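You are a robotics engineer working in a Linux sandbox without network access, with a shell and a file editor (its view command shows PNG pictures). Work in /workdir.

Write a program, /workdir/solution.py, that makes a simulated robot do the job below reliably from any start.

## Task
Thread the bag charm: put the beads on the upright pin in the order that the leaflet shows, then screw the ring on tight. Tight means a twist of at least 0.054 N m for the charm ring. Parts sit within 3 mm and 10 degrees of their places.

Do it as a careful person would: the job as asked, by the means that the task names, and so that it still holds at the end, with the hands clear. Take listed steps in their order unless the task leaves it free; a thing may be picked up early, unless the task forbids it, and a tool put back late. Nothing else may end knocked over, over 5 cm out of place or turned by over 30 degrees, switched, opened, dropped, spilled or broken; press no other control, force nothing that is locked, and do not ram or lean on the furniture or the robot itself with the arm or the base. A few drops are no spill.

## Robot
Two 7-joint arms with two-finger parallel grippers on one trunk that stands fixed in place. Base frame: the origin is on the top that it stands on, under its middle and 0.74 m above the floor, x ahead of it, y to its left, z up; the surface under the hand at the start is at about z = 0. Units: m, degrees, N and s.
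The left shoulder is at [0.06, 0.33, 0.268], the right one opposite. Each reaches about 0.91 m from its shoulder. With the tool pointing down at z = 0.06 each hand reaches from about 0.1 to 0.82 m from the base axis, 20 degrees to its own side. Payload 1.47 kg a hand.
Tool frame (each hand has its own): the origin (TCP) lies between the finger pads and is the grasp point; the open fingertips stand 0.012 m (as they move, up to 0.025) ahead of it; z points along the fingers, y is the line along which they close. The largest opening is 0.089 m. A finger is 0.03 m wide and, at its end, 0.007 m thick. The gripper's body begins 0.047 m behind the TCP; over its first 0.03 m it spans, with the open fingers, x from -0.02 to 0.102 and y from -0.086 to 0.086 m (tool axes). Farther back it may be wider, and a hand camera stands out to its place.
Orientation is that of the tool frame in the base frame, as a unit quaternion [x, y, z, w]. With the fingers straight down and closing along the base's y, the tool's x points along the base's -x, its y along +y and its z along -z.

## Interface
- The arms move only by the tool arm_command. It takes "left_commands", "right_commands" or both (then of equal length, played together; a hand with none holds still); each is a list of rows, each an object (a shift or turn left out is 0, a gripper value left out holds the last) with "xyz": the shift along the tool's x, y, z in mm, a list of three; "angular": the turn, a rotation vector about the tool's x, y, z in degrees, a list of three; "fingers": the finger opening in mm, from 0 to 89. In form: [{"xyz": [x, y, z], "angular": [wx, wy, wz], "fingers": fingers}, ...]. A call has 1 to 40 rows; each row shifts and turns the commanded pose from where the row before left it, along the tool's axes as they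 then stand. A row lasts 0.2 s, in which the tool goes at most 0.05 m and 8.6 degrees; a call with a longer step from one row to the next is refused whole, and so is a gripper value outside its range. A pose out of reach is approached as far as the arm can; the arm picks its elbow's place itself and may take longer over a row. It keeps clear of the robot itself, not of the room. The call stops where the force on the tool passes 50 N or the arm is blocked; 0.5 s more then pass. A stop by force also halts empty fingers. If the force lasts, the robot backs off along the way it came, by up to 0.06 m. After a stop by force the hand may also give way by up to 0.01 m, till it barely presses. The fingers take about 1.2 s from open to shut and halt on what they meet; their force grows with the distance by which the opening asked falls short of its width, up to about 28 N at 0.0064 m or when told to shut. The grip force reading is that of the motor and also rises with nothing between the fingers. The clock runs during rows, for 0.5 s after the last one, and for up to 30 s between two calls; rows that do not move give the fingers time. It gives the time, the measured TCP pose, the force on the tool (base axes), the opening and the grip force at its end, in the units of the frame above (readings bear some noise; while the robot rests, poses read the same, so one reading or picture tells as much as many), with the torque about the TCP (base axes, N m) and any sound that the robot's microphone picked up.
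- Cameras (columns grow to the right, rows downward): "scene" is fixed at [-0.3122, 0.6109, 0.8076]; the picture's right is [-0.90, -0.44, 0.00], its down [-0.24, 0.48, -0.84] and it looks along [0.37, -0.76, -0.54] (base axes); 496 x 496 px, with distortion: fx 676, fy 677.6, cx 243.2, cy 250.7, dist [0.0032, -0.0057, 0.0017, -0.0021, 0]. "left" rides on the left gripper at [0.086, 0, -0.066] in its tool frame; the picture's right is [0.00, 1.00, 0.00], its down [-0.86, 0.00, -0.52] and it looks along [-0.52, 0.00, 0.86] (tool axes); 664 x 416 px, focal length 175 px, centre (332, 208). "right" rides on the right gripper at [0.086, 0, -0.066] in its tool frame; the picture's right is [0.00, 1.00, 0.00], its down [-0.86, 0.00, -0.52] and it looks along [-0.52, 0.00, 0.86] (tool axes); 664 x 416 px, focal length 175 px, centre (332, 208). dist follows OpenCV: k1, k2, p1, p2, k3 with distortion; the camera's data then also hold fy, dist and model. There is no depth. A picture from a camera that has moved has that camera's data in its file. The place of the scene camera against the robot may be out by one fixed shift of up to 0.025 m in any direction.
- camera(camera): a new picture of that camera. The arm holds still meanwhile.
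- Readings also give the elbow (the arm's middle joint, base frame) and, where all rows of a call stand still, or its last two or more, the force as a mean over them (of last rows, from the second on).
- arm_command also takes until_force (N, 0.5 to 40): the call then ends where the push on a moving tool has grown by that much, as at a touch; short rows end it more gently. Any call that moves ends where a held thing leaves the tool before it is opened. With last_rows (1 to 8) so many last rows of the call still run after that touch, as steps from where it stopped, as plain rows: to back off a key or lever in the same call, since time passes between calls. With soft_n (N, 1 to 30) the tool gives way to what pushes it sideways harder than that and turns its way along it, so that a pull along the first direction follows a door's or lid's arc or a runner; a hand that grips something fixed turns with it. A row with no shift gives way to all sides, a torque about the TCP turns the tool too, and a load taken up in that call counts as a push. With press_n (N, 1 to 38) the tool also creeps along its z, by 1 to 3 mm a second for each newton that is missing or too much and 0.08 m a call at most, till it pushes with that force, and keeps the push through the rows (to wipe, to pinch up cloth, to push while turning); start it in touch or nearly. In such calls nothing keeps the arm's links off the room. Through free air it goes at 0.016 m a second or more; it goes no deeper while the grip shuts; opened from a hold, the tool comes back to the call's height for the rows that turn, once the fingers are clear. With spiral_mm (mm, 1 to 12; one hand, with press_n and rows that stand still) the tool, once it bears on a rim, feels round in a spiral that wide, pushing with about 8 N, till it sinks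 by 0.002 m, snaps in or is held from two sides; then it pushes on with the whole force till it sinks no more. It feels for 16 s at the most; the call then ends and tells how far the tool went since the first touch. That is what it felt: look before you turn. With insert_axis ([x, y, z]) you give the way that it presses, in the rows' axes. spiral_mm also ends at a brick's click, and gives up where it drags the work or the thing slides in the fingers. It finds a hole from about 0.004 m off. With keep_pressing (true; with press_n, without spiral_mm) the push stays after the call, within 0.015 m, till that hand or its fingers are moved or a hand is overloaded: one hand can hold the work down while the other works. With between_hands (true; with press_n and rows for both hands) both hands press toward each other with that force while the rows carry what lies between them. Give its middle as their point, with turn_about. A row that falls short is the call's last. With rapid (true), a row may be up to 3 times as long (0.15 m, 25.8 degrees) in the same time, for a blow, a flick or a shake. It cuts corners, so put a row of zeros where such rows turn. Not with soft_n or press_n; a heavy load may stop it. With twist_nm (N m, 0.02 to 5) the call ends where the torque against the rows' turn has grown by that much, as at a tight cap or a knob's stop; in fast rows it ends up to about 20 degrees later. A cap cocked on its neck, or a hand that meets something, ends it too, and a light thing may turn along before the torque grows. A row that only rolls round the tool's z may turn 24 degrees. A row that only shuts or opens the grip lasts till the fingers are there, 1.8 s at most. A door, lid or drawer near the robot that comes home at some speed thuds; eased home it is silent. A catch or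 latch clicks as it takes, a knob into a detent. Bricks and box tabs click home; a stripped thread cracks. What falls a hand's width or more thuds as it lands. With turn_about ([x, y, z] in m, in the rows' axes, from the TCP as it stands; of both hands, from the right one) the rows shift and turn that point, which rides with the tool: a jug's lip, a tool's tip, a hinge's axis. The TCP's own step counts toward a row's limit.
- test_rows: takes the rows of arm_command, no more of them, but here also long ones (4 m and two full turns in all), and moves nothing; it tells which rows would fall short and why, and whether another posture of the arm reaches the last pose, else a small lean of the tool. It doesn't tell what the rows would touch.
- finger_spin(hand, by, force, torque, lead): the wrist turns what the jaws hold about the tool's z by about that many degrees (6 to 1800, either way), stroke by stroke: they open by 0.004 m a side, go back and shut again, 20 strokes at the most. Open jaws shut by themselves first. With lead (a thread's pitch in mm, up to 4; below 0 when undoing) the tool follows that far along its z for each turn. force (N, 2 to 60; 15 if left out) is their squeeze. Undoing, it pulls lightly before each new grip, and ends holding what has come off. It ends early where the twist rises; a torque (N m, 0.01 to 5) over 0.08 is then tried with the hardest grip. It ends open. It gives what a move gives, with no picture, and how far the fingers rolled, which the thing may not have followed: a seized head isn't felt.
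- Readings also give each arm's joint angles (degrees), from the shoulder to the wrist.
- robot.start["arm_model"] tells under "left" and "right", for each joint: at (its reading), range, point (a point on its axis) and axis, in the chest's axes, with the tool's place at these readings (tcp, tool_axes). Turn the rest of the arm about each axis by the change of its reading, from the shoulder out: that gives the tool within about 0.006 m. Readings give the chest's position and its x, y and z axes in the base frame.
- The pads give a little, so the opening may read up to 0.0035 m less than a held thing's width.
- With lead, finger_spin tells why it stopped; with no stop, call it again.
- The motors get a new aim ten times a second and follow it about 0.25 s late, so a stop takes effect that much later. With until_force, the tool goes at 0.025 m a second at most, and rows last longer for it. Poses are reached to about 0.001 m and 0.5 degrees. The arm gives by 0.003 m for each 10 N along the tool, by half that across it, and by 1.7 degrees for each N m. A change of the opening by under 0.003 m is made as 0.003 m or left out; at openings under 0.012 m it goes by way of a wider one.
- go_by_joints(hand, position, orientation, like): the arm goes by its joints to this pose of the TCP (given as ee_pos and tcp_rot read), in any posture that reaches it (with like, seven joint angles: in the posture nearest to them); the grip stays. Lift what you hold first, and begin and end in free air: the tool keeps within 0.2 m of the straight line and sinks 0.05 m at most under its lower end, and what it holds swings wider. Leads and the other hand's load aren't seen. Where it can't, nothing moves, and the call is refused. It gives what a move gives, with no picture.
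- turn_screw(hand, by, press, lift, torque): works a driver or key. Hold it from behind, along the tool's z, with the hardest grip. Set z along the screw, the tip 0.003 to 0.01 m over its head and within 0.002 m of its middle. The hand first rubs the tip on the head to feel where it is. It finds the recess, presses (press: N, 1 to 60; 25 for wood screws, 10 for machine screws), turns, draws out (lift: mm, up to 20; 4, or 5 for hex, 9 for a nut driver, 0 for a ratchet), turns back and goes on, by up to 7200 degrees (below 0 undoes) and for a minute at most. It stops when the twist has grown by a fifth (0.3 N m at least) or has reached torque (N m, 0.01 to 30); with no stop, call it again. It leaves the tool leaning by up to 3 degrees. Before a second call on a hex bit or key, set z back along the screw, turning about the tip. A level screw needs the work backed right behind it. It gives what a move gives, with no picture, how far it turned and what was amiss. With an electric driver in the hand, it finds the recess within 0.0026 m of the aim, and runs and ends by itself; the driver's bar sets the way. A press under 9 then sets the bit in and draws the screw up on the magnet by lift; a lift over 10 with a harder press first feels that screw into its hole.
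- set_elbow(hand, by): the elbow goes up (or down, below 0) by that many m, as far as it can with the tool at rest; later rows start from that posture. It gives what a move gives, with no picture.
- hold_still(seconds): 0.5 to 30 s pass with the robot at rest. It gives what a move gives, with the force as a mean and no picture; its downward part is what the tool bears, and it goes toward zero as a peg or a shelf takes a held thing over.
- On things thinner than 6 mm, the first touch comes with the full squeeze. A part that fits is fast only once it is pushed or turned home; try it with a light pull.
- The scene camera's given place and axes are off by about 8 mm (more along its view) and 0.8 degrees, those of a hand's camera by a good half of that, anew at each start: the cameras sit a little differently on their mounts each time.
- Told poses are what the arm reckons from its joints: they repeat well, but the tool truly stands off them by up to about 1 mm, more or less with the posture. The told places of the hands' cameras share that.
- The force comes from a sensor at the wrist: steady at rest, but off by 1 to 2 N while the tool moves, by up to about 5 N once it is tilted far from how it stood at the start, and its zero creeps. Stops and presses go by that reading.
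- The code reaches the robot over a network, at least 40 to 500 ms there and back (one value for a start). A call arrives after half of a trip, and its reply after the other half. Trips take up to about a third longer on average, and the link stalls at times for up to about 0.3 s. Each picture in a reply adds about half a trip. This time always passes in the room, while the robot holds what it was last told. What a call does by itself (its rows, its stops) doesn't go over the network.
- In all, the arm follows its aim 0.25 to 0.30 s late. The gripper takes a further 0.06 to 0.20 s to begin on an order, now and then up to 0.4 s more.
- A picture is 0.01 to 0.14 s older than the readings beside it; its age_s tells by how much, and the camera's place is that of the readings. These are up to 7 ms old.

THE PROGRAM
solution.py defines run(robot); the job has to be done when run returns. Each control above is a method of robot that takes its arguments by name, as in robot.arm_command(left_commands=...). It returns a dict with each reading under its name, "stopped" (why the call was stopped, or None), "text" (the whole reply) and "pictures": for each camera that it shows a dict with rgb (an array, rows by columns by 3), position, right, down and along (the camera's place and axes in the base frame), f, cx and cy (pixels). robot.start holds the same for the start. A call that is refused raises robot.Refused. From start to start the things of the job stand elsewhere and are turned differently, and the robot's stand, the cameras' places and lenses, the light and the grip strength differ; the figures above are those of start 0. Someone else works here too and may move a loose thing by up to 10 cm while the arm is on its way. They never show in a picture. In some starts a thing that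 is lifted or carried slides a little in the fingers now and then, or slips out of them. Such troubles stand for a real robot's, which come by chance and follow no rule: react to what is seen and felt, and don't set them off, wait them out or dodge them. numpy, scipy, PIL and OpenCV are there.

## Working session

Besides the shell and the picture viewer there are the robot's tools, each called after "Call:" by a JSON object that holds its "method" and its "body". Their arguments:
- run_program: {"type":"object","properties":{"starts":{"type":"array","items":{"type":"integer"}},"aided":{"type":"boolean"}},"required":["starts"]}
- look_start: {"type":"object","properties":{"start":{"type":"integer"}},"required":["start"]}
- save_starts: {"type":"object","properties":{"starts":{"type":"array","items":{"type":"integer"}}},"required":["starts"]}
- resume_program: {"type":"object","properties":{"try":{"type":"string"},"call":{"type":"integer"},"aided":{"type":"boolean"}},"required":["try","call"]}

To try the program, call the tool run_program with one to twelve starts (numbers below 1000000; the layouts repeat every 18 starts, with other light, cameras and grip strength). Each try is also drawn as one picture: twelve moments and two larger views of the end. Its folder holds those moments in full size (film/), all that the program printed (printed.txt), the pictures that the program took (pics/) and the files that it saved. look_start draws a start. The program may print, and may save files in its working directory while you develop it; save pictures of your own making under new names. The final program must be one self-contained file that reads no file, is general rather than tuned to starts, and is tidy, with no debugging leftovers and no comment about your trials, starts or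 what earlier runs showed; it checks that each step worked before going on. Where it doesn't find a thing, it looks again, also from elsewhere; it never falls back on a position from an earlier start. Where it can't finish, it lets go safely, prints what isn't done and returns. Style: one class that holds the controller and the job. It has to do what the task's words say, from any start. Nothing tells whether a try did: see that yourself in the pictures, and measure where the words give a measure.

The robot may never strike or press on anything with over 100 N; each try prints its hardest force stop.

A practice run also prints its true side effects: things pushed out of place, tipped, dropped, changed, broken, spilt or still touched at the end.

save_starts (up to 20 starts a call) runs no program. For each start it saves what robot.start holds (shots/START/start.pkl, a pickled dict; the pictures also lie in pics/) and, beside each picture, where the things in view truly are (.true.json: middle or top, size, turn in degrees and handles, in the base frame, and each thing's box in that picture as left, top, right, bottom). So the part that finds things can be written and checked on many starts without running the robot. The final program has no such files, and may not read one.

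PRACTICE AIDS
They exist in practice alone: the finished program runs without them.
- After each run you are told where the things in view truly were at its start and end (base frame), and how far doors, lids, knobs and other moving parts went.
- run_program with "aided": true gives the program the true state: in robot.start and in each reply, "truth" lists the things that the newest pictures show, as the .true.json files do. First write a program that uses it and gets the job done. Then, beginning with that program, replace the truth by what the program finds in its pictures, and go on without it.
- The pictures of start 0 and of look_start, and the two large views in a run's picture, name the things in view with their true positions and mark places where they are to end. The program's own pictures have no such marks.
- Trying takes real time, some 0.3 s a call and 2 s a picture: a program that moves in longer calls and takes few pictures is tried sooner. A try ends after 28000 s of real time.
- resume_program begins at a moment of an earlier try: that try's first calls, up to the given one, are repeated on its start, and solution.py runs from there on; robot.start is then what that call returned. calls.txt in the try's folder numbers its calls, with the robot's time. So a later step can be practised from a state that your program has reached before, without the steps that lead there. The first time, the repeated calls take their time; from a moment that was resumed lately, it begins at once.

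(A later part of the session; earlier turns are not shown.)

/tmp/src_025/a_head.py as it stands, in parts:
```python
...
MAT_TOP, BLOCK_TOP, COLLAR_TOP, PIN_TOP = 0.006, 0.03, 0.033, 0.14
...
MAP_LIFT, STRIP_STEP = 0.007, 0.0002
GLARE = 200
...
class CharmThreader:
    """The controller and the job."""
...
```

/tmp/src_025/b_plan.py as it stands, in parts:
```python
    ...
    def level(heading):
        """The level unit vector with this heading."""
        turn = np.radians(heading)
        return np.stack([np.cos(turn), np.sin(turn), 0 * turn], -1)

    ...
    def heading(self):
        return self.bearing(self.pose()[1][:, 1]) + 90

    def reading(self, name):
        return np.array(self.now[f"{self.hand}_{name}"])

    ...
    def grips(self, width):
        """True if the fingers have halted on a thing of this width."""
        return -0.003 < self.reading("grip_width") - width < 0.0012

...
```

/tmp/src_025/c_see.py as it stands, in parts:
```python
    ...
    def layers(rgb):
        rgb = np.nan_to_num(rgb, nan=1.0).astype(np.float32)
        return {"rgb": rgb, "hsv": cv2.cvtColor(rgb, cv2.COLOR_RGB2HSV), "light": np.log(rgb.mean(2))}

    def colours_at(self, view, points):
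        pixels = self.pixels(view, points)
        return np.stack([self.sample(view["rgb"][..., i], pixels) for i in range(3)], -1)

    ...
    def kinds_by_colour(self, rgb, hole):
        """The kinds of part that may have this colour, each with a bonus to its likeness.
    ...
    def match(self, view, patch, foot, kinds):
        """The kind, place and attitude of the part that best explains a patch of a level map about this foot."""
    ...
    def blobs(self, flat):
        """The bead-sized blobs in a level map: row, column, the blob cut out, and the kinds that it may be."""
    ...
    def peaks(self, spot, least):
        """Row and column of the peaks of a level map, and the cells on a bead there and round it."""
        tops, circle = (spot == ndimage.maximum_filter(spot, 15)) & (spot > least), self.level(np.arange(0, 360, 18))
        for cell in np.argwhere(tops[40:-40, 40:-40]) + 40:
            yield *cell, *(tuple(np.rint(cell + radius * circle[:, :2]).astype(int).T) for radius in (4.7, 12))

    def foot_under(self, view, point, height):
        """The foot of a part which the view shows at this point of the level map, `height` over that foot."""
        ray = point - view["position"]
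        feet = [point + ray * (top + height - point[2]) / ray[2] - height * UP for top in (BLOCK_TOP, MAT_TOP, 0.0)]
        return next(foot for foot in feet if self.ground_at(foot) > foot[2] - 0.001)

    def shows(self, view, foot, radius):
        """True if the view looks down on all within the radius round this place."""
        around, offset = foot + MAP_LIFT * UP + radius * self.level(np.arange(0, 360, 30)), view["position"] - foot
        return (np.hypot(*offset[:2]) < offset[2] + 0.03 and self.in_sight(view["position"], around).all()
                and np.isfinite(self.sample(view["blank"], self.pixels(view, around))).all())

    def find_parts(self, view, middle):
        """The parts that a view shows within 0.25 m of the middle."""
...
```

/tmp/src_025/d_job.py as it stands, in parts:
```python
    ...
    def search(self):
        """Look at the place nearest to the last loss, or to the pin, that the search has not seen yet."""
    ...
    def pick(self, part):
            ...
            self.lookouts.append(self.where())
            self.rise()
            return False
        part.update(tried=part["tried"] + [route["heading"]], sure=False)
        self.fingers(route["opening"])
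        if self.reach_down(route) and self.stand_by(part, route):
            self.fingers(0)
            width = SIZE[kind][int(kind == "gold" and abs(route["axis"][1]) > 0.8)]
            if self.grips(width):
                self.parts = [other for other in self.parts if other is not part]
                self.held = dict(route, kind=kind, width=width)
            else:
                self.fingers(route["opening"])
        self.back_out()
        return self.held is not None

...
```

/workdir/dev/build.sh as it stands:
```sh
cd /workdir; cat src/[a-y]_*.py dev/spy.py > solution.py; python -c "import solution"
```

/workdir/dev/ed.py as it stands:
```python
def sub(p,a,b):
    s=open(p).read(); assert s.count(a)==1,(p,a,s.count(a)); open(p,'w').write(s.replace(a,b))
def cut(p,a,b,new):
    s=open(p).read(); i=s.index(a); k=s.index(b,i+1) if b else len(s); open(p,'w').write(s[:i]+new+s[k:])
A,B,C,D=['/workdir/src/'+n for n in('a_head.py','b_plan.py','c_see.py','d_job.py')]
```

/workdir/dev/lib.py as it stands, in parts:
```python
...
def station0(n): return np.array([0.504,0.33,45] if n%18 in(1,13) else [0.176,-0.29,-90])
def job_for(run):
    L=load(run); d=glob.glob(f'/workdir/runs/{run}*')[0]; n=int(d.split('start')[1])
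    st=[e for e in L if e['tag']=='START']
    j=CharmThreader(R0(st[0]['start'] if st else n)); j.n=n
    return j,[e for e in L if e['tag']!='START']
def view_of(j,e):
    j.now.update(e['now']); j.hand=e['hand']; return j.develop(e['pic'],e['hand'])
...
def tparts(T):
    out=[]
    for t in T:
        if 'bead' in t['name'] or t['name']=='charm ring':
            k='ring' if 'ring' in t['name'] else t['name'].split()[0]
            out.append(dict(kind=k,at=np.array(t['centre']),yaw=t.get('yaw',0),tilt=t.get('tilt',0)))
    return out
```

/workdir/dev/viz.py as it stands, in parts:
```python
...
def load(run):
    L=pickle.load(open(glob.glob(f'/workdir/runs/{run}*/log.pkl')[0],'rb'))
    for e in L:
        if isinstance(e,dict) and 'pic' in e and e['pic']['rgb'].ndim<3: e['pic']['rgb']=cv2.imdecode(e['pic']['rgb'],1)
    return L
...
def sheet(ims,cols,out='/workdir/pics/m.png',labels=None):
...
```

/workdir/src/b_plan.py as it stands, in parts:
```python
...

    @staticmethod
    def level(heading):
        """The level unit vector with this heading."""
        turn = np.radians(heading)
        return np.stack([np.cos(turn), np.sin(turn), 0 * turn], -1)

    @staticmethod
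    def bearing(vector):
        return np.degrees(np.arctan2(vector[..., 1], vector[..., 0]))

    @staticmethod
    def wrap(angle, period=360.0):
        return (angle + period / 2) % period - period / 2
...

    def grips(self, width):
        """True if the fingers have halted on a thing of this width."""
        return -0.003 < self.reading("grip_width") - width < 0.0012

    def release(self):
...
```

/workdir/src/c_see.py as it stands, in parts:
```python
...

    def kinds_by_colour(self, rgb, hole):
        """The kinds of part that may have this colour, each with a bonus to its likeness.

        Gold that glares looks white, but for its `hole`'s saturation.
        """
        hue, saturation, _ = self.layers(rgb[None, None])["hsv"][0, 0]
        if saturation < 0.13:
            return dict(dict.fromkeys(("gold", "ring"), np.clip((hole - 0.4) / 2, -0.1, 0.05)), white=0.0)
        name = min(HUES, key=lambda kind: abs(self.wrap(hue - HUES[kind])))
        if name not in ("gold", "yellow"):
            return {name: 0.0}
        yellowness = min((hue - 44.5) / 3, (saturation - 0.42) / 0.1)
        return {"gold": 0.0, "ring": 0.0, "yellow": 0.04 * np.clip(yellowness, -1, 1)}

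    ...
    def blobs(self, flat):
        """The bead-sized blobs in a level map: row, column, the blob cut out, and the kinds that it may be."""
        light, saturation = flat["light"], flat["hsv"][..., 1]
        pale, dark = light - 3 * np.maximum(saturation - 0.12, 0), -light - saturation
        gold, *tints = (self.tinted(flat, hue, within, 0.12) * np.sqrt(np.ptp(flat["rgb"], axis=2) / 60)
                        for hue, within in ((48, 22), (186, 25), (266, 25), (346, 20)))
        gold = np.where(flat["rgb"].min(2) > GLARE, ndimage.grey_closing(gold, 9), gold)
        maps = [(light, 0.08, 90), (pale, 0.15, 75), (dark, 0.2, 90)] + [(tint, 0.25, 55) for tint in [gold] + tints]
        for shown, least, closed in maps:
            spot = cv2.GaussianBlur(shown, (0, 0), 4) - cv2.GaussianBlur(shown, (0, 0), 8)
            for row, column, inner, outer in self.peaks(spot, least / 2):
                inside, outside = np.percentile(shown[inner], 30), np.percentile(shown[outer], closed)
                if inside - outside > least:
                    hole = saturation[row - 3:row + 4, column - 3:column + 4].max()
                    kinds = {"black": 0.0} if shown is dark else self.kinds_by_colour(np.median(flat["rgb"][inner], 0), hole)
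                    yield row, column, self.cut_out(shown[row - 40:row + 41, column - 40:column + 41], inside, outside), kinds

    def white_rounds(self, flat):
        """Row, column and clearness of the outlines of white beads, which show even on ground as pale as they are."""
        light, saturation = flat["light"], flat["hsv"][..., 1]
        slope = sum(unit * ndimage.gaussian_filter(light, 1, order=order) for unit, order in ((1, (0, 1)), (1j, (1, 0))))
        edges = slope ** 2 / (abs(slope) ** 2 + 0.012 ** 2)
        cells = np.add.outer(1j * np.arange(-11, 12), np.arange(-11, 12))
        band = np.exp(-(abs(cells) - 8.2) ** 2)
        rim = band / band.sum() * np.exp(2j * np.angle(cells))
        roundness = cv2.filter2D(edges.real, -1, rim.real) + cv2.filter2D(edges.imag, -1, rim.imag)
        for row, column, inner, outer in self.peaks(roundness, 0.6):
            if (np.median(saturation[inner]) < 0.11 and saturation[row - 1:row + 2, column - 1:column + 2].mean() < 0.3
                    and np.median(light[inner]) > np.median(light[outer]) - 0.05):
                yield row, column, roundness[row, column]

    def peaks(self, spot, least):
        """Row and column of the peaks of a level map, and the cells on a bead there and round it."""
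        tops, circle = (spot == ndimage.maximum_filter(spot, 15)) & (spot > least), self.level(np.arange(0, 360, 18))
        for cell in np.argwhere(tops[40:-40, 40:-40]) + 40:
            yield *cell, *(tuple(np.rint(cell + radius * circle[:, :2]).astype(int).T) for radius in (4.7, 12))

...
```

```bash
cd /workdir && grep -n "LOOK\|  parts\|CHOSE\|^==\|^GO" runs/025_start16/trace.txt | sed "s/'//g" | cut -c1-170 | head -130
```

```text
10:GO right {cost: 0.505} 4.4s
12: LOOK 0 look_at survey
19:GO left {cost: 0.602} 4.9s
21: LOOK 1 look_at survey
27:GO left {cost: 0.524} 3.0s
29: LOOK 2 look_at survey
30:  parts gol gol red gol rin pur whi pin
31:  parts gol whi red pur bla gol? gol? rin? whi? pin?
32:  parts yel rin pin gol whi gol? whi? red? pur? bla?
35:== gold
36: CHOSE [ 0.1915 -0.1359  0.006 ] 0 0 {gold: 2.6}
41:GO left {opening: 0.026, cost: 0.307, heading: 210.0, lean: 45.0, aside: 0.0, ready: 1.0} 4.9s
44: LOOK 3 pick gold
45:  parts red pur bla/43:-126 whi whi yel? rin? pin? gol? whi?
49:== gold
56:GO right {cost: 2.801} 5.2s
58: LOOK 4 look_at gold
60:  parts red pur rin tea bla/43:-126 whi? whi? yel? pin? gol? whi?
66:GO right {cost: 1.087} 2.1s
68: LOOK 5 look_at gold
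70:  parts yel red tea pur rin whi gol pin bla/43:-126 whi whi
89:GO right {cost: 0.215} 13.2s
91: LOOK 6 look_at gold
93:  parts red whi pur whi bla/43:-126 yel? tea? rin? gol? pin? whi?
96: CHOSE [ 0.1079 -0.453   0.006 ] 0 0 {gold: 2.1}
104:GO right {opening: 0.026, cost: 0.085, heading: 85.0, lean: 45.0, aside: 0.0, ready: 1.0} 6.7s
107: LOOK 7 pick gold
108:  parts yel gol tea whi rin pin red? whi? pur? whi? bla?/43:-126
124:GO right {heading: 510.004, cost: 0.0} 2.3s
126: LOOK 8 sight gold
128: LOOK 9 sight gold
151:== teal
152: CHOSE [ 0.109  -0.3981  0.006 ] 0 0 {teal: 21.9}
153:GO right None 0.0s
154:GO right None 0.0s
158:GO right {opening: 0.088, cost: 11.535, heading: 120.0, lean: 45.0, aside: 0.0, ready: 1.0} 7.1s
162:GO right {opening: 0.021, cost: 2.722, heading: 100.0, lean: 45.0, aside: 0.0, ready: 1.0} 1.4s
165: LOOK 10 pick teal
166:  parts whi rin tea pin yel? red? whi? pur? whi? bla?/43:-126
182:GO right {opening: 0.026, cost: 0.164} 2.8s
190:== teal
191: CHOSE [ 0.1091 -0.3983  0.006 ] 0 0 {teal: 44.1}
195:GO right {opening: 0.081, cost: 4.016, heading: 115.0, lean: 45.0, aside: 0.0, ready: 1.0} 1.4s
198: LOOK 11 pick teal
199:  parts yel tea rin pin? red? whi? pur? whi? bla?/43:-126 whi?
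214:GO right {heading: 510.004, cost: 0.0} 1.6s
216: LOOK 12 sight teal
218: LOOK 13 sight teal
240:== white
241: CHOSE [ 0.1912 -0.1367  0.006 ] 0 0 {gold: 6.3, white: 11.0}
245:GO right {opening: 0.026, cost: 0.304, heading: 160.0, lean: 45.0, aside: 0.0, ready: 1.0} 1.6s
248: LOOK 14 pick white
249:  parts gol pur whi bla yel? rin? pin? red? whi?
253:== white
254: CHOSE [ 0.1267 -0.1375  0.006 ] 0 0 {white: 30.0}
258:GO right {opening: 0.026, cost: 0.035, heading: 170.0, lean: 45.0, aside: 0.0, ready: 1.0} 1.4s
261: LOOK 15 pick white
262:  parts pur whi gol? bla? yel? rin? pin? red? whi?
277:GO right {heading: 510.004, cost: 0.0} 2.9s
279: LOOK 16 sight white
281: LOOK 17 sight white
302:== pink
303: CHOSE [ 0.2101 -0.4267  0.006 ] 0 5 {pink: 29.2}
307:GO right {opening: 0.026, cost: 0.215, heading: 95.0, lean: 45.0, aside: 0.0, ready: 1.0} 1.5s
310: LOOK 18 pick pink
311:  parts yel pin rin pur? gol? bla? red? whi?
324:GO right {heading: 540.004, cost: 0.0} 3.3s
326: LOOK 19 sight pink
328: LOOK 20 sight pink
348:== purple
349: CHOSE [ 0.0971 -0.1748  0.006 ] 0 0 {purple: 40.1}
353:GO right {opening: 0.026, cost: 0.245, heading: 165.0, lean: 45.0, aside: 0.0, ready: 1.0} 1.5s
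356: LOOK 21 pick purple
357:  parts pur rin yel? gol? bla? red? whi?
370:GO right {heading: 520.004, cost: 0.0} 2.2s
372: LOOK 22 sight purple
374: LOOK 23 sight purple
395:== white
396: CHOSE [ 0.191  -0.1739  0.006 ] 0 140 {}
400:GO right {opening: 0.026, cost: 0.234, heading: 140.0, lean: 45.0, aside: 0.0, ready: 1.0} 1.6s
403: LOOK 24 pick white
404:  parts red gol gol bla rin? yel?
408:== white
412:GO right {cost: 4.512} 1.4s
414: LOOK 25 look_at white
416:  parts yel rin red gol gol bla?
422:GO left {cost: 1.965} 1.9s
424: LOOK 26 look_at white
426:  parts bla yel? rin? red? gol? gol?
433:GO right {cost: 0.891} 2.5s
435: LOOK 27 look_at white
437:  parts yel rin bla? red? gol? gol?
443:GO right {cost: 1.428} 1.6s
445: LOOK 28 look_at white
447:  parts yel rin bla? red? gol? gol?
456:GO left {cost: 1.945} 3.8s
458: LOOK 29 look_at white
460:  parts red gol gol bla yel? rin?
466:GO right {cost: 1.382} 2.0s
468: LOOK 30 look_at white
470:  parts yel rin red? gol? gol? bla?
476:GO left {cost: 2.244} 4.0s
478: LOOK 31 look_at white
480:  parts red gol bla bla yel? rin? gol?
490:GO right {cost: 0.123} 8.1s
492: LOOK 32 look_at white
494:  parts red? gol? bla? bla? yel? rin? gol?
504:GO right {cost: 3.152} 4.8s
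506: LOOK 33 look_at white
508:  parts red rin gol bla bla? yel? gol?
516:GO left {cost: 2.234} 3.5s
518: LOOK 34 look_at white
520:  parts red gol gol bla bla rin? yel?
529:GO right {cost: 3.298} 5.3s
531: LOOK 35 look_at white
533:  parts red gol gol bla? bla? rin? yel?
541:GO left {cost: 1.864} 2.9s
543: LOOK 36 look_at white
545:  parts red gol whi bla? bla? rin? yel?
548: CHOSE [ 0.1908 -0.1734  0.006 ] 0 0 {gold: 14.1, white: 14.4}
552:GO right {opening: 0.026, cost: 0.657, heading: 160.0, lean: 45.0, aside: 0.0, ready: 1.0} 2.2s
555: LOOK 37 pick white
556:  parts gol whi rin red bla? bla? yel?
572:GO right {heading: 500.004, cost: 0.0} 2.0s
574: LOOK 38 sight white
576: LOOK 39 sight white
597:== red
598: CHOSE [ 0.2158 -0.1947  0.006 ] 0 0 {red: 98.7}
606:GO right {opening: 0.026, cost: 3.848, heading: 280.0, lean: 45.0, aside: 0.0, ready: 1.0} 6.3s
609: LOOK 40 pick red
```

```bash
cd /workdir && cat dev/viz.py dev/evalparts.py | head -90
```

```text
import pickle,numpy as np,cv2,glob
def load(run):
    L=pickle.load(open(glob.glob(f'/workdir/runs/{run}*/log.pkl')[0],'rb'))
    for e in L:
        if isinstance(e,dict) and 'pic' in e and e['pic']['rgb'].ndim<3: e['pic']['rgb']=cv2.imdecode(e['pic']['rgb'],1)
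    return L
def proj(p,X):
    d=X-p['position']; z=d@p['along']; z=np.where(z>1e-3,z,1e-3)
    return np.stack([p['cx']+p['f']*(d@p['right'])/z,p['cy']+p['f']*(d@p['down'])/z],-1)
def ortho(p,c,half,res,z,off=0.5):
    a=np.arange(-half,half,res); X=np.stack(np.broadcast_arrays(c[0]-a[:,None],c[1]-a[None],z),-1)
    uv=(proj(p,X)-off).astype(np.float32); return cv2.remap(p['rgb'],uv[...,0],uv[...,1],cv2.INTER_CUBIC)
def sheet(ims,cols,out='/workdir/pics/m.png',labels=None):
    h=max(i.shape[0] for i in ims); w=max(i.shape[1] for i in ims); rows=-(-len(ims)//cols); M=np.zeros((rows*h,cols*w,3),np.uint8)
    for k,i in enumerate(ims):
        i=np.clip(i,0,255).astype(np.uint8)
        if i.ndim==2: i=np.dstack([i]*3)
        i=np.ascontiguousarray(i)
        if labels: cv2.putText(i,str(labels[k]),(2,11),0,0.4,(255,255,0),1)
        M[k//cols*h:k//cols*h+i.shape[0],k%cols*w:k%cols*w+i.shape[1]]=i
    cv2.imwrite(out,M[...,::-1])
def crop(p,u,v,r,s,rv=None):
    rv=rv or r
    return cv2.resize(cv2.getRectSubPix(p['rgb'],(2*r,2*rv),(float(u),float(v))),None,fx=s,fy=s,interpolation=cv2.INTER_CUBIC)
import sys; sys.path.insert(0,'/workdir/dev')
from lib import *
from collections import defaultdict,Counter
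from multiprocessing import Pool
def one(run):
    j,L=job_for(run); j.station=station0(j.n); out=[]; bad=[]
    j.leaflet=L[-1].get('leaflet',None); done=set()
    for i,e in enumerate(L[:140]):
        if e['tag'].split()[0] not in('look_at','pick') or not e['truth']: continue
        v=view_of(j,e); j.stack_top=e.get('stack',0.13); T=[p for p in tparts(e['truth']) if 0<p['at'][2]<0.045 and np.linalg.norm((p['at']-j.pin)[:2])>0.01]
        key=(tuple(np.round(v['position']*50)),str(sorted(str(p['at']) for p in T)))
        if key in done: continue
        done.add(key)
        P=j.find_parts(v,v['position']+0.06*j.level(j.heading())); h=j.heading()
        def cut(c,lab):
            g=c*[1,1,0]+0.013*UP+np.stack(np.meshgrid(*[np.arange(-22,22,0.44)/1000]*2,[0]),-1)[:,:,0]; bad.append((np.nan_to_num(j.colours_at(v,g))*1.3,lab))
        for p in P:
            q=min(T,key=lambda q:np.linalg.norm((q['at']-p['at'])[:2]),default=None); d=np.linalg.norm((p['at']-q['at'])[:2])*1000 if q else 99
            if d>(16 if q and q['kind']=='ring' and q['tilt']>10 else 9): out.append(('FP',p['kind'],p['range'])); cut(p['at'],'FP%s %.2f %.2f'%(p['kind'][:2],p['range'],p.get('cl',0))) if p['range']<0.42 else 0; continue
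            q['hit']=1
            if q['kind']!=p['kind']: out.append(('X',q['kind']+'>'+p['kind'],p['range'])); cut(p['at'],'%s>%s %.2f %.1f'%(q['kind'][:2],p['kind'][:2],p['range'],p.get('cl',0))); continue
            if q['kind']=='black': continue
            tq=min(q['tilt'],180-q['tilt']) if q['kind']!='ring' else q['tilt']; ax,dep=j.hole_axis(v,p); th=np.degrees(np.arccos(np.clip(ax[2],-1,1)))
            if tq>10:
                out.append(('lying',q['kind'],p['range'],tq,p['tilt'],p['sure'],th,dep))
                if p['range']<0.3 and (p['sure'] and abs(p['tilt']-tq)>15): cut(p['at'],'L%d>%d %d %.2f'%(tq,p['tilt'],p['yaw'],dep))
                continue
            if p['tilt']: out.append(('T',p['kind'],p['range'])); cut(p['at'],'T%d %.3f %.2f'%(th,dep,p['range']))
            out.append(('ok',p['kind'],p['range'],p['likeness'],d,th,dep,p['lead']))
        for q in T:
            if 'hit' not in q and j.plain_to_see(v,np.r_[q['at'][:2],j.ground_at(q['at'])]):
                d=v['position']-q['at']; out.append(('miss',q['kind'],d@d/d[2])); cut(q['at'],'miss %s %.2f'%(q['kind'][:3],d@d/d[2]))
    return out,bad
R=Pool(2).map(one,sys.argv[1:],1); out=sum((r[0] for r in R),[]); bad=sum((r[1] for r in R),[])
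for lo,hi in((0,0.22),(0.22,0.3),(0.3,0.45),(0.45,2)):
    o=[x for x in out if lo<x[2]<=hi]; print('range',hi,dict(Counter(x[0]+' '+x[1] for x in o if x[0] not in('ok','lying'))))
    if hi<0.4:
      for k in SIZE:
        a=np.array([x[3:] for x in o if x[0]=='ok' and x[1]==k])
        if len(a): print('  %-6s n%3d like %.2f/%.2f err %.1f/%.1f tilt %d/%d depth %.3f/%.3f lead %.3f'%(k,len(a),a[:,0].min(),np.median(a[:,0]),np.median(a[:,1]),a[:,1].max(),np.median(a[:,2]),a[:,2].max(),a[:,3].min(),np.median(a[:,3]),a[:,4].min()))
      print('  lying',dict(Counter('%s%d>%d%s'%(x[1][:2],x[3],round(x[4]/5)*5,'' if x[5] else '?') for x in o if x[0]=='lying')))
if bad: sheet([b[0] for b in bad[:65]],13,labels=[b[1] for b in bad])
```

```bash
cd /workdir && export OMP_NUM_THREADS=1 OPENBLAS_NUM_THREADS=1 && cat dev/lib.py && time python dev/evalparts.py 025_start16 025_start15 025_start11 025_start12 025_start2 025_start1
```

```text
import sys,json,time; sys.path.insert(0,'/workdir/dev')
from viz import *
np.set_printoptions(suppress=True,precision=3,linewidth=200)
exec(compile(''.join(open(f).read() for f in sorted(glob.glob('/workdir/src/[a-z]_*.py'))),'core','exec'))
class R0:
    def __init__(s,n): s.start=pickle.load(open(f'/workdir/shots/{n}/start.pkl','rb')) if isinstance(n,int) else n
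def truth0(n):
    th={}
    for c in ['scene','left','right']:
        for t in json.load(open(f'/workdir/shots/{n}/pics/000_{c}.true.json'))['things']:
            if 'centre' in t: th[(t['name'],tuple(t['centre']))]=t
    return list(th.values())
def station0(n): return np.array([0.504,0.33,45] if n%18 in(1,13) else [0.176,-0.29,-90])
def job_for(run):
    L=load(run); d=glob.glob(f'/workdir/runs/{run}*')[0]; n=int(d.split('start')[1])
    st=[e for e in L if e['tag']=='START']
    j=CharmThreader(R0(st[0]['start'] if st else n)); j.n=n
    return j,[e for e in L if e['tag']!='START']
def view_of(j,e):
    j.now.update(e['now']); j.hand=e['hand']; return j.develop(e['pic'],e['hand'])
def leaf_truth(T):
    L=[t for t in T if t['name']=='bag charm leaflet']
    if not L: return None
    L=L[0]; return np.r_[(np.array(L['centre'])-0.098*CharmThreader.level(L['yaw']+90))[:2],L['yaw']]
def rect(j,v,f,res=0.001):
    a,u=np.meshgrid(np.arange(-0.22,0.22,res),np.arange(0.305,-0.01,-res)); px=j.pixels(v,j.on_leaflet(a,u,f)[0]).astype(np.float32)
    return cv2.remap((v['rgb']*np.where(np.isnan(v['blank']),0.4,1)[...,None]).astype(np.float32),px[...,0],px[...,1],cv2.INTER_LINEAR)
def tparts(T):
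    out=[]
    for t in T:
        if 'bead' in t['name'] or t['name']=='charm ring':
            k='ring' if 'ring' in t['name'] else t['name'].split()[0]
            out.append(dict(kind=k,at=np.array(t['centre']),yaw=t.get('yaw',0),tilt=t.get('tilt',0)))
    return out
range 0.22 {'X gold>white': 1, 'X white>gold': 2, 'miss black': 1, 'T yellow': 3, 'FP white': 2}
  gold   n 29 like 0.95/0.99 err 0.7/1.9 tilt 5/17 depth 0.151/0.248 lead 0.008
  ring   n 28 like 0.95/0.99 err 0.7/1.4 tilt 23/99 depth 0.012/0.044 lead 0.030
  pink   n 10 like 0.97/0.98 err 0.9/1.3 tilt 7/8 depth 0.121/0.230 lead 0.030
  yellow n 22 like 0.99/1.02 err 0.6/1.6 tilt 7/19 depth -0.000/0.185 lead 0.030
  teal   n 13 like 0.97/0.99 err 0.5/1.1 tilt 4/6 depth 0.140/0.210 lead 0.030
  white  n 25 like 0.95/0.97 err 0.7/1.4 tilt 6/13 depth 0.134/0.258 lead 0.030
  purple n  8 like 0.99/0.99 err 0.5/1.2 tilt 3/5 depth 0.121/0.220 lead 0.030
  red    n 19 like 0.97/0.99 err 0.5/1.6 tilt 2/14 depth 0.063/0.198 lead 0.030
  lying {}
range 0.3 {'T white': 1, 'FP black': 2, 'X white>gold': 1, 'FP purple': 1}
  gold   n 10 like 0.97/0.98 err 0.9/2.1 tilt 6/15 depth 0.076/0.159 lead 0.008
  ring   n  9 like 0.97/0.98 err 0.7/1.1 tilt 26/82 depth 0.026/0.043 lead 0.022
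  pink   n  3 like 0.97/0.99 err 0.8/0.8 tilt 6/8 depth 0.119/0.119 lead 0.030
  yellow n  5 like 1.01/1.03 err 0.3/0.9 tilt 6/11 depth 0.068/0.073 lead 0.030
  teal   n  4 like 0.98/0.98 err 0.3/0.4 tilt 2/3 depth 0.145/0.159 lead 0.030
  white  n 11 like 0.92/0.97 err 0.8/6.0 tilt 13/39 depth 0.080/0.136 lead 0.010
  purple n 14 like 0.97/0.99 err 0.4/1.6 tilt 3/6 depth 0.110/0.204 lead 0.030
  red    n  5 like 0.98/0.99 err 0.4/1.6 tilt 4/5 depth 0.063/0.073 lead 0.030
  lying {}
range 0.45 {'FP black': 2, 'FP white': 1}
range 2 {'FP gold': 8, 'FP red': 1, 'FP white': 4, 'FP pink': 1, 'X yellow>gold': 4}
real	0m53.765s
user	1m28.778s
sys	0m0.384s
```

View /workdir/pics/m.png

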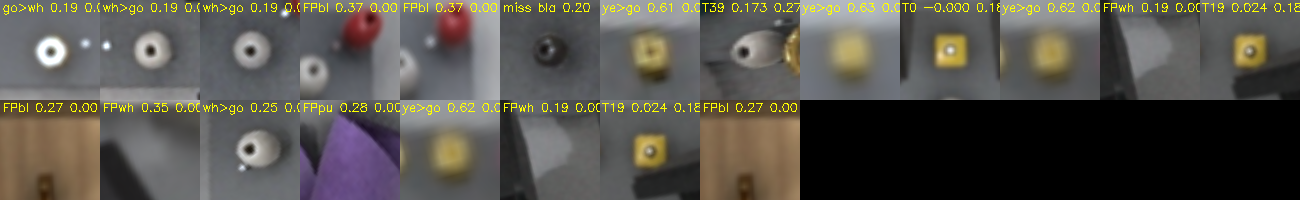

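```bash
cd /workdir && ls -la runs/*/log.pkl | awk '{print $5/1e6, $9}' | tail -50; cat > dev/goldwhite.py <<'EOF'
import sys; sys.path.insert(0,'/workdir/dev')
from lib import *
from multiprocessing import Pool
def one(run):
    try: j,L=job_for(run)
    except Exception as e: return []
    j.station=station0(j.n); out=[]; j.leaflet=L[-1].get('leaflet',None); done=set()
    for i,e in enumerate(L[:140]):
        if e['tag'].split()[0] not in('look_at','pick') or not e.get('truth') or 'now' not in e: continue
        v=view_of(j,e); j.stack_top=e.get('stack',0.13); T=[p for p in tparts(e['truth']) if 0<p['at'][2]<0.045 and np.linalg.norm((p['at']-j.pin)[:2])>0.01 and p['kind'] in('gold','white','ring')]
        key=(tuple(np.round(v['position']*50)),str(sorted(str(p['at']) for p in T)))
        if key in done or not T: continue
        done.add(key)
        middle=v['position']+0.06*j.level(j.heading())
        steps = np.arange(-290, 291) / 1000
        grid = middle * [1, 1, 0] + np.stack(np.meshgrid(steps, steps, [MAT_TOP + MAP_LIFT]), -1)[:, :, 0]
        flat=j.layers(j.colours_at(v,grid))
        for row,column,patch,kinds in j.blobs(flat):
            foot=j.foot_under(v,grid[row,column],MAP_LIFT)
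            q=min(T,key=lambda q:np.linalg.norm((q['at']-foot)[:2]))
            if np.linalg.norm((q['at']-foot)[:2])>0.009 or not j.shows(v,foot,0.008): continue
            eye=v['position']-foot; rng=eye@eye/eye[2]
            if rng>0.42: continue
            like={k:j.match(v,patch,foot,{k:0.0})['likeness'] for k in('gold','white','ring')}
            out.append(dict(run=run,i=i,kind=q['kind'],tilt=q['tilt'],rng=rng,like=like,kinds=kinds,rgb=flat['rgb'][row-20:row+21,column-20:column+21].copy(),at=q['at']))
    return out
runs=[f.split('/')[-2] for f in sorted(glob.glob('/workdir/runs/*/log.pkl'))]
runs=[r for r in runs if int(r[:3])>=int(sys.argv[1])]
R=sum(Pool(2).map(one,runs,1),[])
pickle.dump(R,open('/tmp/gw.pkl','wb')); print(len(R))
EOF
export OMP_NUM_THREADS=1 OPENBLAS_NUM_THREADS=1; time python dev/goldwhite.py 10
```

```text
9.93404 runs/003_start1/log.pkl
19.2243 runs/004_start1/log.pkl
15.6634 runs/006_start5/log.pkl
11.701 runs/007_start1/log.pkl
37.8353 runs/008_start1/log.pkl
1.57618 runs/010_start5/log.pkl
4.81704 runs/013_start5/log.pkl
9.90143 runs/017_start0/log.pkl
29.0644 runs/017_start1/log.pkl
24.8975 runs/017_start3/log.pkl
9.06431 runs/018_start3/log.pkl
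24.0661 runs/019_start11/log.pkl
29.9016 runs/019_start13/log.pkl
28.2375 runs/019_start3/log.pkl
32.3971 runs/020_start11/log.pkl
29.0601 runs/020_start14/log.pkl
34.9018 runs/020_start2/log.pkl
28.239 runs/020_start4/log.pkl
31.5678 runs/020_start6/log.pkl
28.5019 runs/024_start11/log.pkl
8.49681 runs/024_start14/log.pkl
8.88892 runs/024_start15/log.pkl
8.44708 runs/024_start7/log.pkl
6.6143 runs/025_start1/log.pkl
6.2209 runs/025_start11/log.pkl
6.09898 runs/025_start12/log.pkl
7.88531 runs/025_start15/log.pkl
9.1783 runs/025_start16/log.pkl
6.39478 runs/025_start2/log.pkl
923
real	1m51.145s
user	3m33.131s
sys	0m1.063s
```

```bash
cd /workdir && cat > dev/gw2.py <<'EOF'
import sys; sys.path.insert(0,'/workdir/dev')
from lib import *
R=pickle.load(open('/tmp/gw.pkl','rb'))
R=[r for r in R if 'white' in r['kinds']]
seen=set(); U=[]
for r in R:
    k=(r['run'],r['i'],tuple(r['at']))
    if k not in seen: seen.add(k); U.append(r)
rad=np.hypot(*np.mgrid[-20:21,-20:21])
def feat(r):
    rgb=r['rgb']; hsv=CharmThreader.layers(rgb)['hsv']; inner=(abs(rad-4.7)<0.6)
    warm=(rgb[...,0]-rgb[...,2])
    top=np.median(rgb[inner],0)
    return [top.min(), np.median(hsv[inner][:,1]), hsv[17:24,17:24,1].max(), (warm/(rgb[...,0]+30))[rad<3.5].max(), np.percentile((warm/(rgb[...,0]+30))[(rad>6)&(rad<9)],75), r['like']['gold']-r['like']['white'], r['rng']]
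for kind in('gold','ring','white'):
    A=np.array([feat(r) for r in U if r['kind']==kind]); print(kind,len(A))
    if not len(A): continue
    if kind=='white': print(np.percentile(A,[0,1,10,50,90,99,100],axis=0))
    else:
        for r in U:
            if r['kind']==kind: print(r['run'],r['i'],np.array(feat(r)))
S=[r for r in U if r['kind']!='white']+sorted([r for r in U if r['kind']=='white'],key=lambda r:-feat(r)[0])[:26]
sheet([cv2.resize(r['rgb'],(100,100),interpolation=cv2.INTER_CUBIC) for r in S],13,labels=['%s %s'%(r['kind'][:2],r['run'][1:3]+r['run'][9:]) for r in S])
print([ (r['run'],r['i'],r['kinds']) for r in pickle.load(open('/tmp/gw.pkl','rb')) if r['kind']=='white' and 'white' not in r['kinds'] and 'black' not in r['kinds']])
EOF
python dev/gw2.py; grep -h -A1 " 0 t" runs/025_*/trace.txt | grep " n1 0 " | sed 's/.* w \([0-9.]*\).*/\1/' | sort | uniq -c | head -60
```

```text
gold 17
017_start3 4 [202.379   0.053   0.071   0.053   0.055   0.014   0.364]
017_start3 5 [167.157   0.083   0.128   0.107   0.11    0.027   0.339]
018_start3 4 [190.871   0.056   0.095   0.078   0.093   0.017   0.365]
018_start3 5 [152.89    0.118   0.194   0.162   0.104   0.029   0.335]
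019_start11 3 [220.715   0.036   0.697   0.425   0.167   0.059   0.186]
020_start11 3 [226.111   0.046   0.76    0.479   0.177   0.06    0.185]
020_start14 22 [213.153   0.096   0.185   0.156   0.188   0.009   0.369]
020_start14 24 [202.93    0.101   0.165   0.136   0.164   0.014   0.368]
020_start6 3 [224.671   0.035   0.335   0.203   0.098   0.055   0.194]
024_start11 3 [209.784   0.035   0.809   0.478   0.173   0.055   0.185]
024_start11 7 [220.952   0.053   0.483   0.342   0.148   0.062   0.179]
024_start7 4 [220.306   0.062   0.537   0.329   0.146   0.063   0.188]
025_start11 3 [210.501   0.028   0.714   0.437   0.168   0.056   0.185]
025_start11 7 [208.67    0.083   0.701   0.482   0.155   0.065   0.178]
025_start16 3 [204.328   0.081   0.222   0.145   0.075   0.05    0.185]
025_start16 14 [214.376   0.084   0.827   0.489   0.173   0.059   0.189]
025_start2 3 [204.172   0.086   0.859   0.456   0.237   0.062   0.183]
ring 1
024_start11 28 [210.615   0.068   0.601   0.446   0.321  -0.003   0.32 ]
white 230
[[ 83.891   0.008   0.015  -0.008  -0.029  -0.023   0.159]
 [ 87.573   0.009   0.028   0.009  -0.018  -0.02    0.173]
 [ 99.718   0.015   0.049   0.034   0.005  -0.007   0.182]
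 [125.798   0.041   0.113   0.07    0.034   0.002   0.247]
 [154.771   0.069   0.272   0.133   0.055   0.013   0.364]
 [180.812   0.084   0.405   0.188   0.066   0.025   0.411]
 [201.526   0.089   0.433   0.193   0.07    0.034   0.416]]
[]
     31 0.0035
     31 0.0036
      1 0.0124
      3 0.0127
      2 0.0128
      3 0.0132
      2 0.0135
      3 0.0136
     10 0.014
      2 0.0141
      4 0.0147
      4 0.0148
      4 0.0151
      7 0.0152
      1 0.0153
      6 0.0155
      6 0.0156
      2 0.0157
      8 0.0215
     40 0.0216
```

View /workdir/pics/m.png

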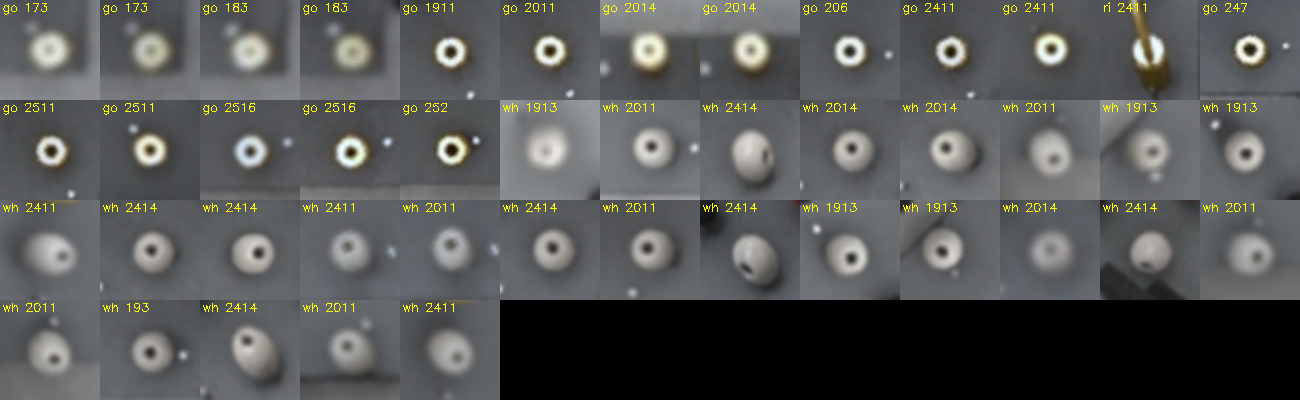

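```bash
cd /workdir && cat > /tmp/w.py <<'EOF'
import glob,re,collections
D=collections.defaultdict(list)
for f in sorted(glob.glob('/workdir/runs/02[0-9]*/trace.txt')+glob.glob('/workdir/runs/019*/trace.txt')):
    kind=None; last=None; row=[]
    for l in open(f):
        if l.startswith('=='): kind=l.split()[1]; last=None
        m=re.search(r' n1 0 t.* w ([0-9.]+)',l)
        if m: last=float(m.group(1))
        if l.startswith('SIGHT') and last: D[kind].append(last); row.append('%s%.1f'%(kind[:2],last*1000)); last=None
    print(f.split('/')[-2],' '.join(row[:16]))
for k,v in D.items(): print(k,len(v),sorted(v)[:3],sorted(v)[-3:])
EOF
python /tmp/w.py
```

```text
019_start11 go13.2 te15.6 wh15.6
019_start13 go13.1 te15.2 wh15.6 pi12.7 pu15.6 wh15.2 re15.2 go13.1 ri13.7
019_start14 go14.0 te15.6 wh15.2 pi12.8 pu15.6 wh15.6 re15.2 go14.0 ri14.0
019_start3 go13.7 te15.7 wh15.1 pi12.9 pu15.1 wh15.7 re15.1 go14.0 ri14.0
020_start11 go14.1 go14.1 te15.6 wh15.6 pi12.8 pu15.6
020_start14 go14.0 te15.2 wh14.8 pi12.8 pu15.2
020_start2 go14.0 go13.5 te14.7 wh14.7 pi12.7 pu14.7 wh15.5 re15.5
020_start4 go13.5 te15.5 wh15.2 pi12.5 pu15.2 wh15.5 re15.2 go13.9 ri13.9
020_start6 go13.9 te15.5 wh14.9 pi12.7 pu14.9 wh15.5 re15.5 go13.9 ri13.6
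020_start7 go13.6 te14.7 wh15.7 wh15.7 pi12.5 pu15.7 wh15.7 wh15.7 wh16.0 wh16.0 wh15.7 wh16.0 wh15.7
021_start1 
021_start14 
022_start1 go13.2 pi12.7 pu15.5 go14.0 ri14.0
022_start14 te14.8 wh14.8 re15.2 ri13.6
023_start11 wh15.6 re14.7
023_start13 go14.1 pi12.7 pu15.6 re15.2 go13.1
024_start11 go13.2 te15.2 wh15.6 pi12.8
024_start14 go13.6 te15.2 wh15.2 pi12.8 pu15.6 wh15.2 re15.2 go13.2 ri13.6
024_start15 go14.0 te15.1 wh14.9 pi12.7 pu15.1 wh15.1 re15.7 go14.0 ri13.5
024_start7 go13.6 te15.7 wh15.7 pi12.8 pu15.7 wh15.2 re15.7 go13.1 ri14.1
025_start1 go14.0 te15.5 wh15.5 pi12.7 pu15.5 wh15.3 re15.5 go13.6 ri14.0
025_start11 go13.6 te15.2 wh15.6 pi12.8 pu14.7 wh15.2 re15.2 go14.1 ri14.1
025_start12 go13.2 te14.8 wh14.8 pi12.8 pu15.2 wh15.6 re15.2 go14.0 ri13.6
025_start15 go14.0 te15.1 wh15.7 pi12.7 pu15.1 wh15.1 re15.1 go13.5 ri14.0
025_start16 go13.2 te15.6 wh14.8 pi12.4 pu15.2 wh15.6 re15.2 go14.0 ri14.0
025_start2 go14.0 te14.7 wh14.7 pi12.7 pu14.7 wh15.5 re15.5 go13.2 ri14.0
gold 40 [0.0131, 0.0131, 0.0131] [0.0141, 0.0141, 0.0141]
teal 21 [0.0147, 0.0147, 0.0147] [0.0156, 0.0157, 0.0157]
white 45 [0.0147, 0.0147, 0.0148] [0.016, 0.016, 0.016]
pink 21 [0.0124, 0.0125, 0.0125] [0.0128, 0.0128, 0.0129]
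purple 20 [0.0147, 0.0147, 0.0147] [0.0156, 0.0157, 0.0157]
red 18 [0.0147, 0.0151, 0.0151] [0.0155, 0.0157, 0.0157]
ring 16 [0.0135, 0.0136, 0.0136] [0.014, 0.0141, 0.0141]
```

```bash
cd /workdir && cat > /tmp/e.py <<'EOF'
exec(open('dev/ed.py').read())
sub(C,'''    def kinds_by_colour(self, rgb, hole):
        """The kinds of part that may have this colour, each with a bonus to its likeness.

        Gold that glares looks white, but for its `hole`'s saturation.
        """
        hue, saturation, _ = self.layers(rgb[None, None])["hsv"][0, 0]
        if saturation < 0.13:
            return dict(dict.fromkeys(("gold", "ring"), np.clip((hole - 0.4) / 2, -0.1, 0.05)), white=0.0)
''','''    def kinds_by_colour(self, rgb, rim):
        """The kinds of part that may have this colour, each with a bonus to its likeness.

        Gold that glares looks white, but it is brighter and the colours of its `rim` are warm.
        """
        hue, saturation, _ = self.layers(rgb[None, None])["hsv"][0, 0]
        if saturation < 0.13:
            warmth = np.percentile((rim[:, 0] - rim[:, 2]) / (rim[:, 0] + 30), 75)
            goldness = np.clip((rgb.min() - GLARE) / 1500 + warmth / 2 - 0.07, -0.1, 0.05)
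            return {"gold": goldness, "ring": goldness, "white": 0.0}
''')
sub(C,'''            for row, column, inner, outer in self.peaks(spot, least / 2):''','''            for row, column, inner, rim, outer in self.peaks(spot, least / 2):''')
sub(C,'''                    hole = saturation[row - 3:row + 4, column - 3:column + 4].max()
                    kinds = {"black": 0.0} if shown is dark else self.kinds_by_colour(np.median(flat["rgb"][inner], 0), hole)
''','''                    colours = np.median(flat["rgb"][inner], 0), flat["rgb"][rim]
                    kinds = {"black": 0.0} if shown is dark else self.kinds_by_colour(*colours)
''')
sub(C,'for row, column, inner, outer in self.peaks(roundness, 0.6):','for row, column, inner, _, outer in self.peaks(roundness, 0.6):')
sub(C,'and the cells on a bead there and round it."""','and the cells on a bead there, on its rim and round it."""')
sub(C,'for radius in (4.7, 12))','for radius in (4.7, 7.4, 12))')
sub(B,'''    def grips(self, width):
        """True if the fingers have halted on a thing of this width."""
        return -0.003 < self.reading("grip_width") - width < 0.0012
''','''    def grips(self, width, exactly=False):
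        """True if the fingers have halted on a thing of this width; `exactly` tells the kinds of bead apart."""
        under, over = (0.0016, 0.0004) if exactly else (0.003, 0.0012)
        return -under < self.reading("grip_width") - width < over
''')
sub(D,'if self.grips(width):','if self.grips(width, exactly=route["ready"]):')
EOF
python /tmp/e.py; export OMP_NUM_THREADS=1 OPENBLAS_NUM_THREADS=1;  time python dev/evalparts.py 025_start16 025_start15 025_start11 025_start12 025_start2 025_start1 024_start11 024_start7 020_start6 020_start14 019_start13 017_start3 | grep -v "^  [a-z]* *n"
```

```text
range 0.22 {'X gold>white': 1, 'miss black': 2, 'T yellow': 3, 'FP white': 4}
range 0.3 {'T white': 1, 'FP black': 2, 'FP purple': 1, 'miss black': 1, 'FP white': 1}
range 0.45 {'FP black': 3, 'FP white': 4, 'miss black': 1, 'X gold>white': 2}
range 2 {'FP gold': 15, 'FP red': 1, 'FP white': 6, 'FP pink': 1, 'X yellow>gold': 6, 'FP black': 1, 'X gold>white': 1}
real	1m42.156s
user	3m20.545s
sys	0m0.450s
```

View /workdir/pics/m.png

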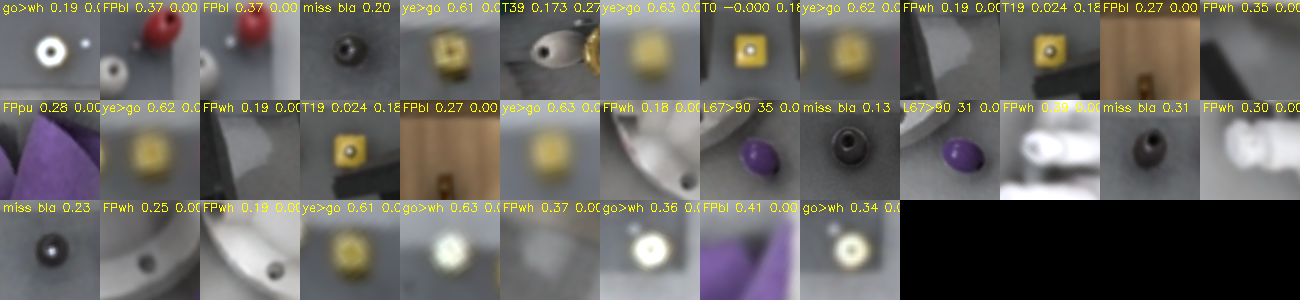

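```bash
cd /workdir && cat > /tmp/d.py <<'EOF'
import sys; sys.path.insert(0,'/workdir/dev')
from lib import *
j,L=job_for('025_start16'); j.station=station0(16); j.leaflet=L[-1]['leaflet']
e=L[3]; v=view_of(j,e)
om=j.match
def m(view,patch,foot,kinds):
    r=om(view,patch,foot,kinds)
    if np.linalg.norm(foot[:2]-[0.191,-0.136])<0.01: print(kinds,r,{k:om(view,patch,foot,{k:0})['likeness'] for k in kinds})
    return r
j.match=m
print([ (p['kind'],p['likeness']) for p in j.find_parts(v,v['position']+0.06*j.level(j.heading()))])
R=pickle.load(open('/tmp/gw.pkl','rb')); R=[r for r in R if 'white' in r['kinds']]
c=j.level(np.arange(0,360,18))[:,:2]
for rads in ([6.5],[7],[7.4],[8],[8.5],[7,8],[2,8],[2,7,8]):
    out={}
    for r in R:
        rim=np.vstack([r['rgb'][tuple(np.rint(20+x*c).astype(int).T)] for x in rads]); w=np.percentile((rim[:,0]-rim[:,2])/(rim[:,0]+30),75)
        if r['kind']=='white' or r['rng']<0.25: out.setdefault(r['kind'],[]).append(w)
    print(rads,np.sort(out['gold'])[:8],np.sort(out['white'])[-3:])
EOF
python /tmp/d.py
```

```text
{'gold': np.float32(-0.027912904), 'ring': np.float32(-0.027912904), 'white': 0.0} {'kind': 'gold', 'tilt': 0, 'yaw': 0, 'at': array([ 0.191, -0.136,  0.006]), 'likeness': np.float32(0.9183911), 'lead': np.float32(0.02191472)} {'gold': np.float32(0.946304), 'ring': np.float32(0.86533004), 'white': np.float32(0.8964764)}
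{'gold': np.float32(-0.027912904), 'ring': np.float32(-0.027912904), 'white': 0.0} {'kind': 'gold', 'tilt': 0, 'yaw': 0, 'at': array([ 0.191, -0.136,  0.006]), 'likeness': np.float32(0.9201681), 'lead': np.float32(0.021733224)} {'gold': np.float32(0.948081), 'ring': np.float32(0.86759925), 'white': np.float32(0.8984349)}
[('red', np.float32(0.9902416)), ('purple', np.float32(0.98486555)), ('black', np.float32(0.96990687)), ('white', np.float32(0.95711833)), ('white', np.float32(0.9272582))]
[6.5] [0.008 0.008 0.044 0.081 0.095 0.106 0.113 0.135] [0.074 0.078 0.078]
[7] [0.08  0.08  0.092 0.096 0.106 0.115 0.115 0.124] [0.074 0.075 0.075]
[7.4] [0.08  0.08  0.092 0.096 0.106 0.115 0.115 0.124] [0.074 0.075 0.075]
[8] [0.077 0.083 0.084 0.084 0.088 0.094 0.095 0.101] [0.067 0.067 0.072]
[8.5] [0.051 0.056 0.08  0.082 0.084 0.084 0.084 0.084] [0.066 0.066 0.073]
[7, 8] [0.082 0.082 0.096 0.099 0.1   0.106 0.111 0.116] [0.07  0.072 0.072]
[2, 8] [0.042 0.042 0.06  0.073 0.108 0.117 0.126 0.131] [0.07 0.07 0.07]
[2, 7, 8] [0.069 0.071 0.071 0.078 0.115 0.115 0.118 0.121] [0.068 0.068 0.068]
```

```bash
cd /workdir && cat > /tmp/e.py <<'EOF'
exec(open('dev/ed.py').read())
sub(C,'''    def kinds_by_colour(self, rgb, rim):
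        """The kinds of part that may have this colour, each with a bonus to its likeness.

        Gold that glares looks white, but it is brighter and the colours of its `rim` are warm.
        """
        hue, saturation, _ = self.layers(rgb[None, None])["hsv"][0, 0]
        if saturation < 0.13:
            warmth = np.percentile((rim[:, 0] - rim[:, 2]) / (rim[:, 0] + 30), 75)
            goldness = np.clip((rgb.min() - GLARE) / 1500 + warmth / 2 - 0.07, -0.1, 0.05)
            return {"gold": goldness, "ring": goldness, "white": 0.0}
''','''    @staticmethod
    def goldness(top, rim):
        """How far a pale blob's colours speak for gold that glares: brighter than white, and with a warm rim."""
        warmth = np.percentile((rim[:, 0] - rim[:, 2]) / (rim[:, 0] + 30), 75)
        return np.clip((np.median(top, 0).min() - GLARE) / 1500 + warmth / 2 - 0.07, -0.1, 0.05)

    def kinds_by_colour(self, top, rim):
        """The kinds of part that may have these colours, each with a bonus to its likeness."""
        hue, saturation, _ = self.layers(np.median(top, 0)[None, None])["hsv"][0, 0]
        if saturation < 0.13:
            return dict(dict.fromkeys(("gold", "ring"), self.goldness(top, rim)), white=0.0)
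''')
sub(C,'''                    colours = np.median(flat["rgb"][inner], 0), flat["rgb"][rim]
                    kinds = {"black": 0.0} if shown is dark else self.kinds_by_colour(*colours)
''','''                    kinds = {"black": 0.0} if shown is dark else self.kinds_by_colour(rgb[inner], rgb[rim])
''')
s=open(C).read()
s=s.replace('''        light, saturation = flat["light"], flat["hsv"][..., 1]
''','''        rgb, light, saturation = flat["rgb"], flat["light"], flat["hsv"][..., 1]
''').replace('np.ptp(flat["rgb"], axis=2)','np.ptp(rgb, axis=2)').replace('flat["rgb"].min(2) > GLARE','rgb.min(2) > GLARE')
open(C,'w').write(s)
sub(C,'saturation[row - 1:row + 2, column - 1:column + 2].mean() < 0.3','self.goldness(rgb[inner], rgb[rim]) < -0.04')
EOF
python /tmp/e.py; export OMP_NUM_THREADS=1 OPENBLAS_NUM_THREADS=1;  time python dev/evalparts.py 025_start16 025_start15 025_start11 025_start12 025_start2 025_start1 024_start11 024_start7 020_start6 020_start14 019_start13 017_start3 | grep -v "^  [a-z]* *n"; sh dev/build.sh
```

```text
multiprocessing.pool.RemoteTraceback: 
"""
Traceback (most recent call last):
  File "/workdir/dev/evalparts.py", line 14, in one
    P=j.find_parts(v,v['position']+0.06*j.level(j.heading())); h=j.heading()
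  File "core", line 886, in find_parts
  File "core", line 855, in white_rounds
IndexError: arrays used as indices must be of integer (or boolean) type
"""

The above exception was the direct cause of the following exception:

Traceback (most recent call last):
  File "/workdir/dev/evalparts.py", line 34, in <module>
    R=Pool(2).map(one,sys.argv[1:],1); out=sum((r[0] for r in R),[]); bad=sum((r[1] for r in R),[])
IndexError: arrays used as indices must be of integer (or boolean) type

real	0m9.402s
user	0m17.495s
sys	0m0.437s
```

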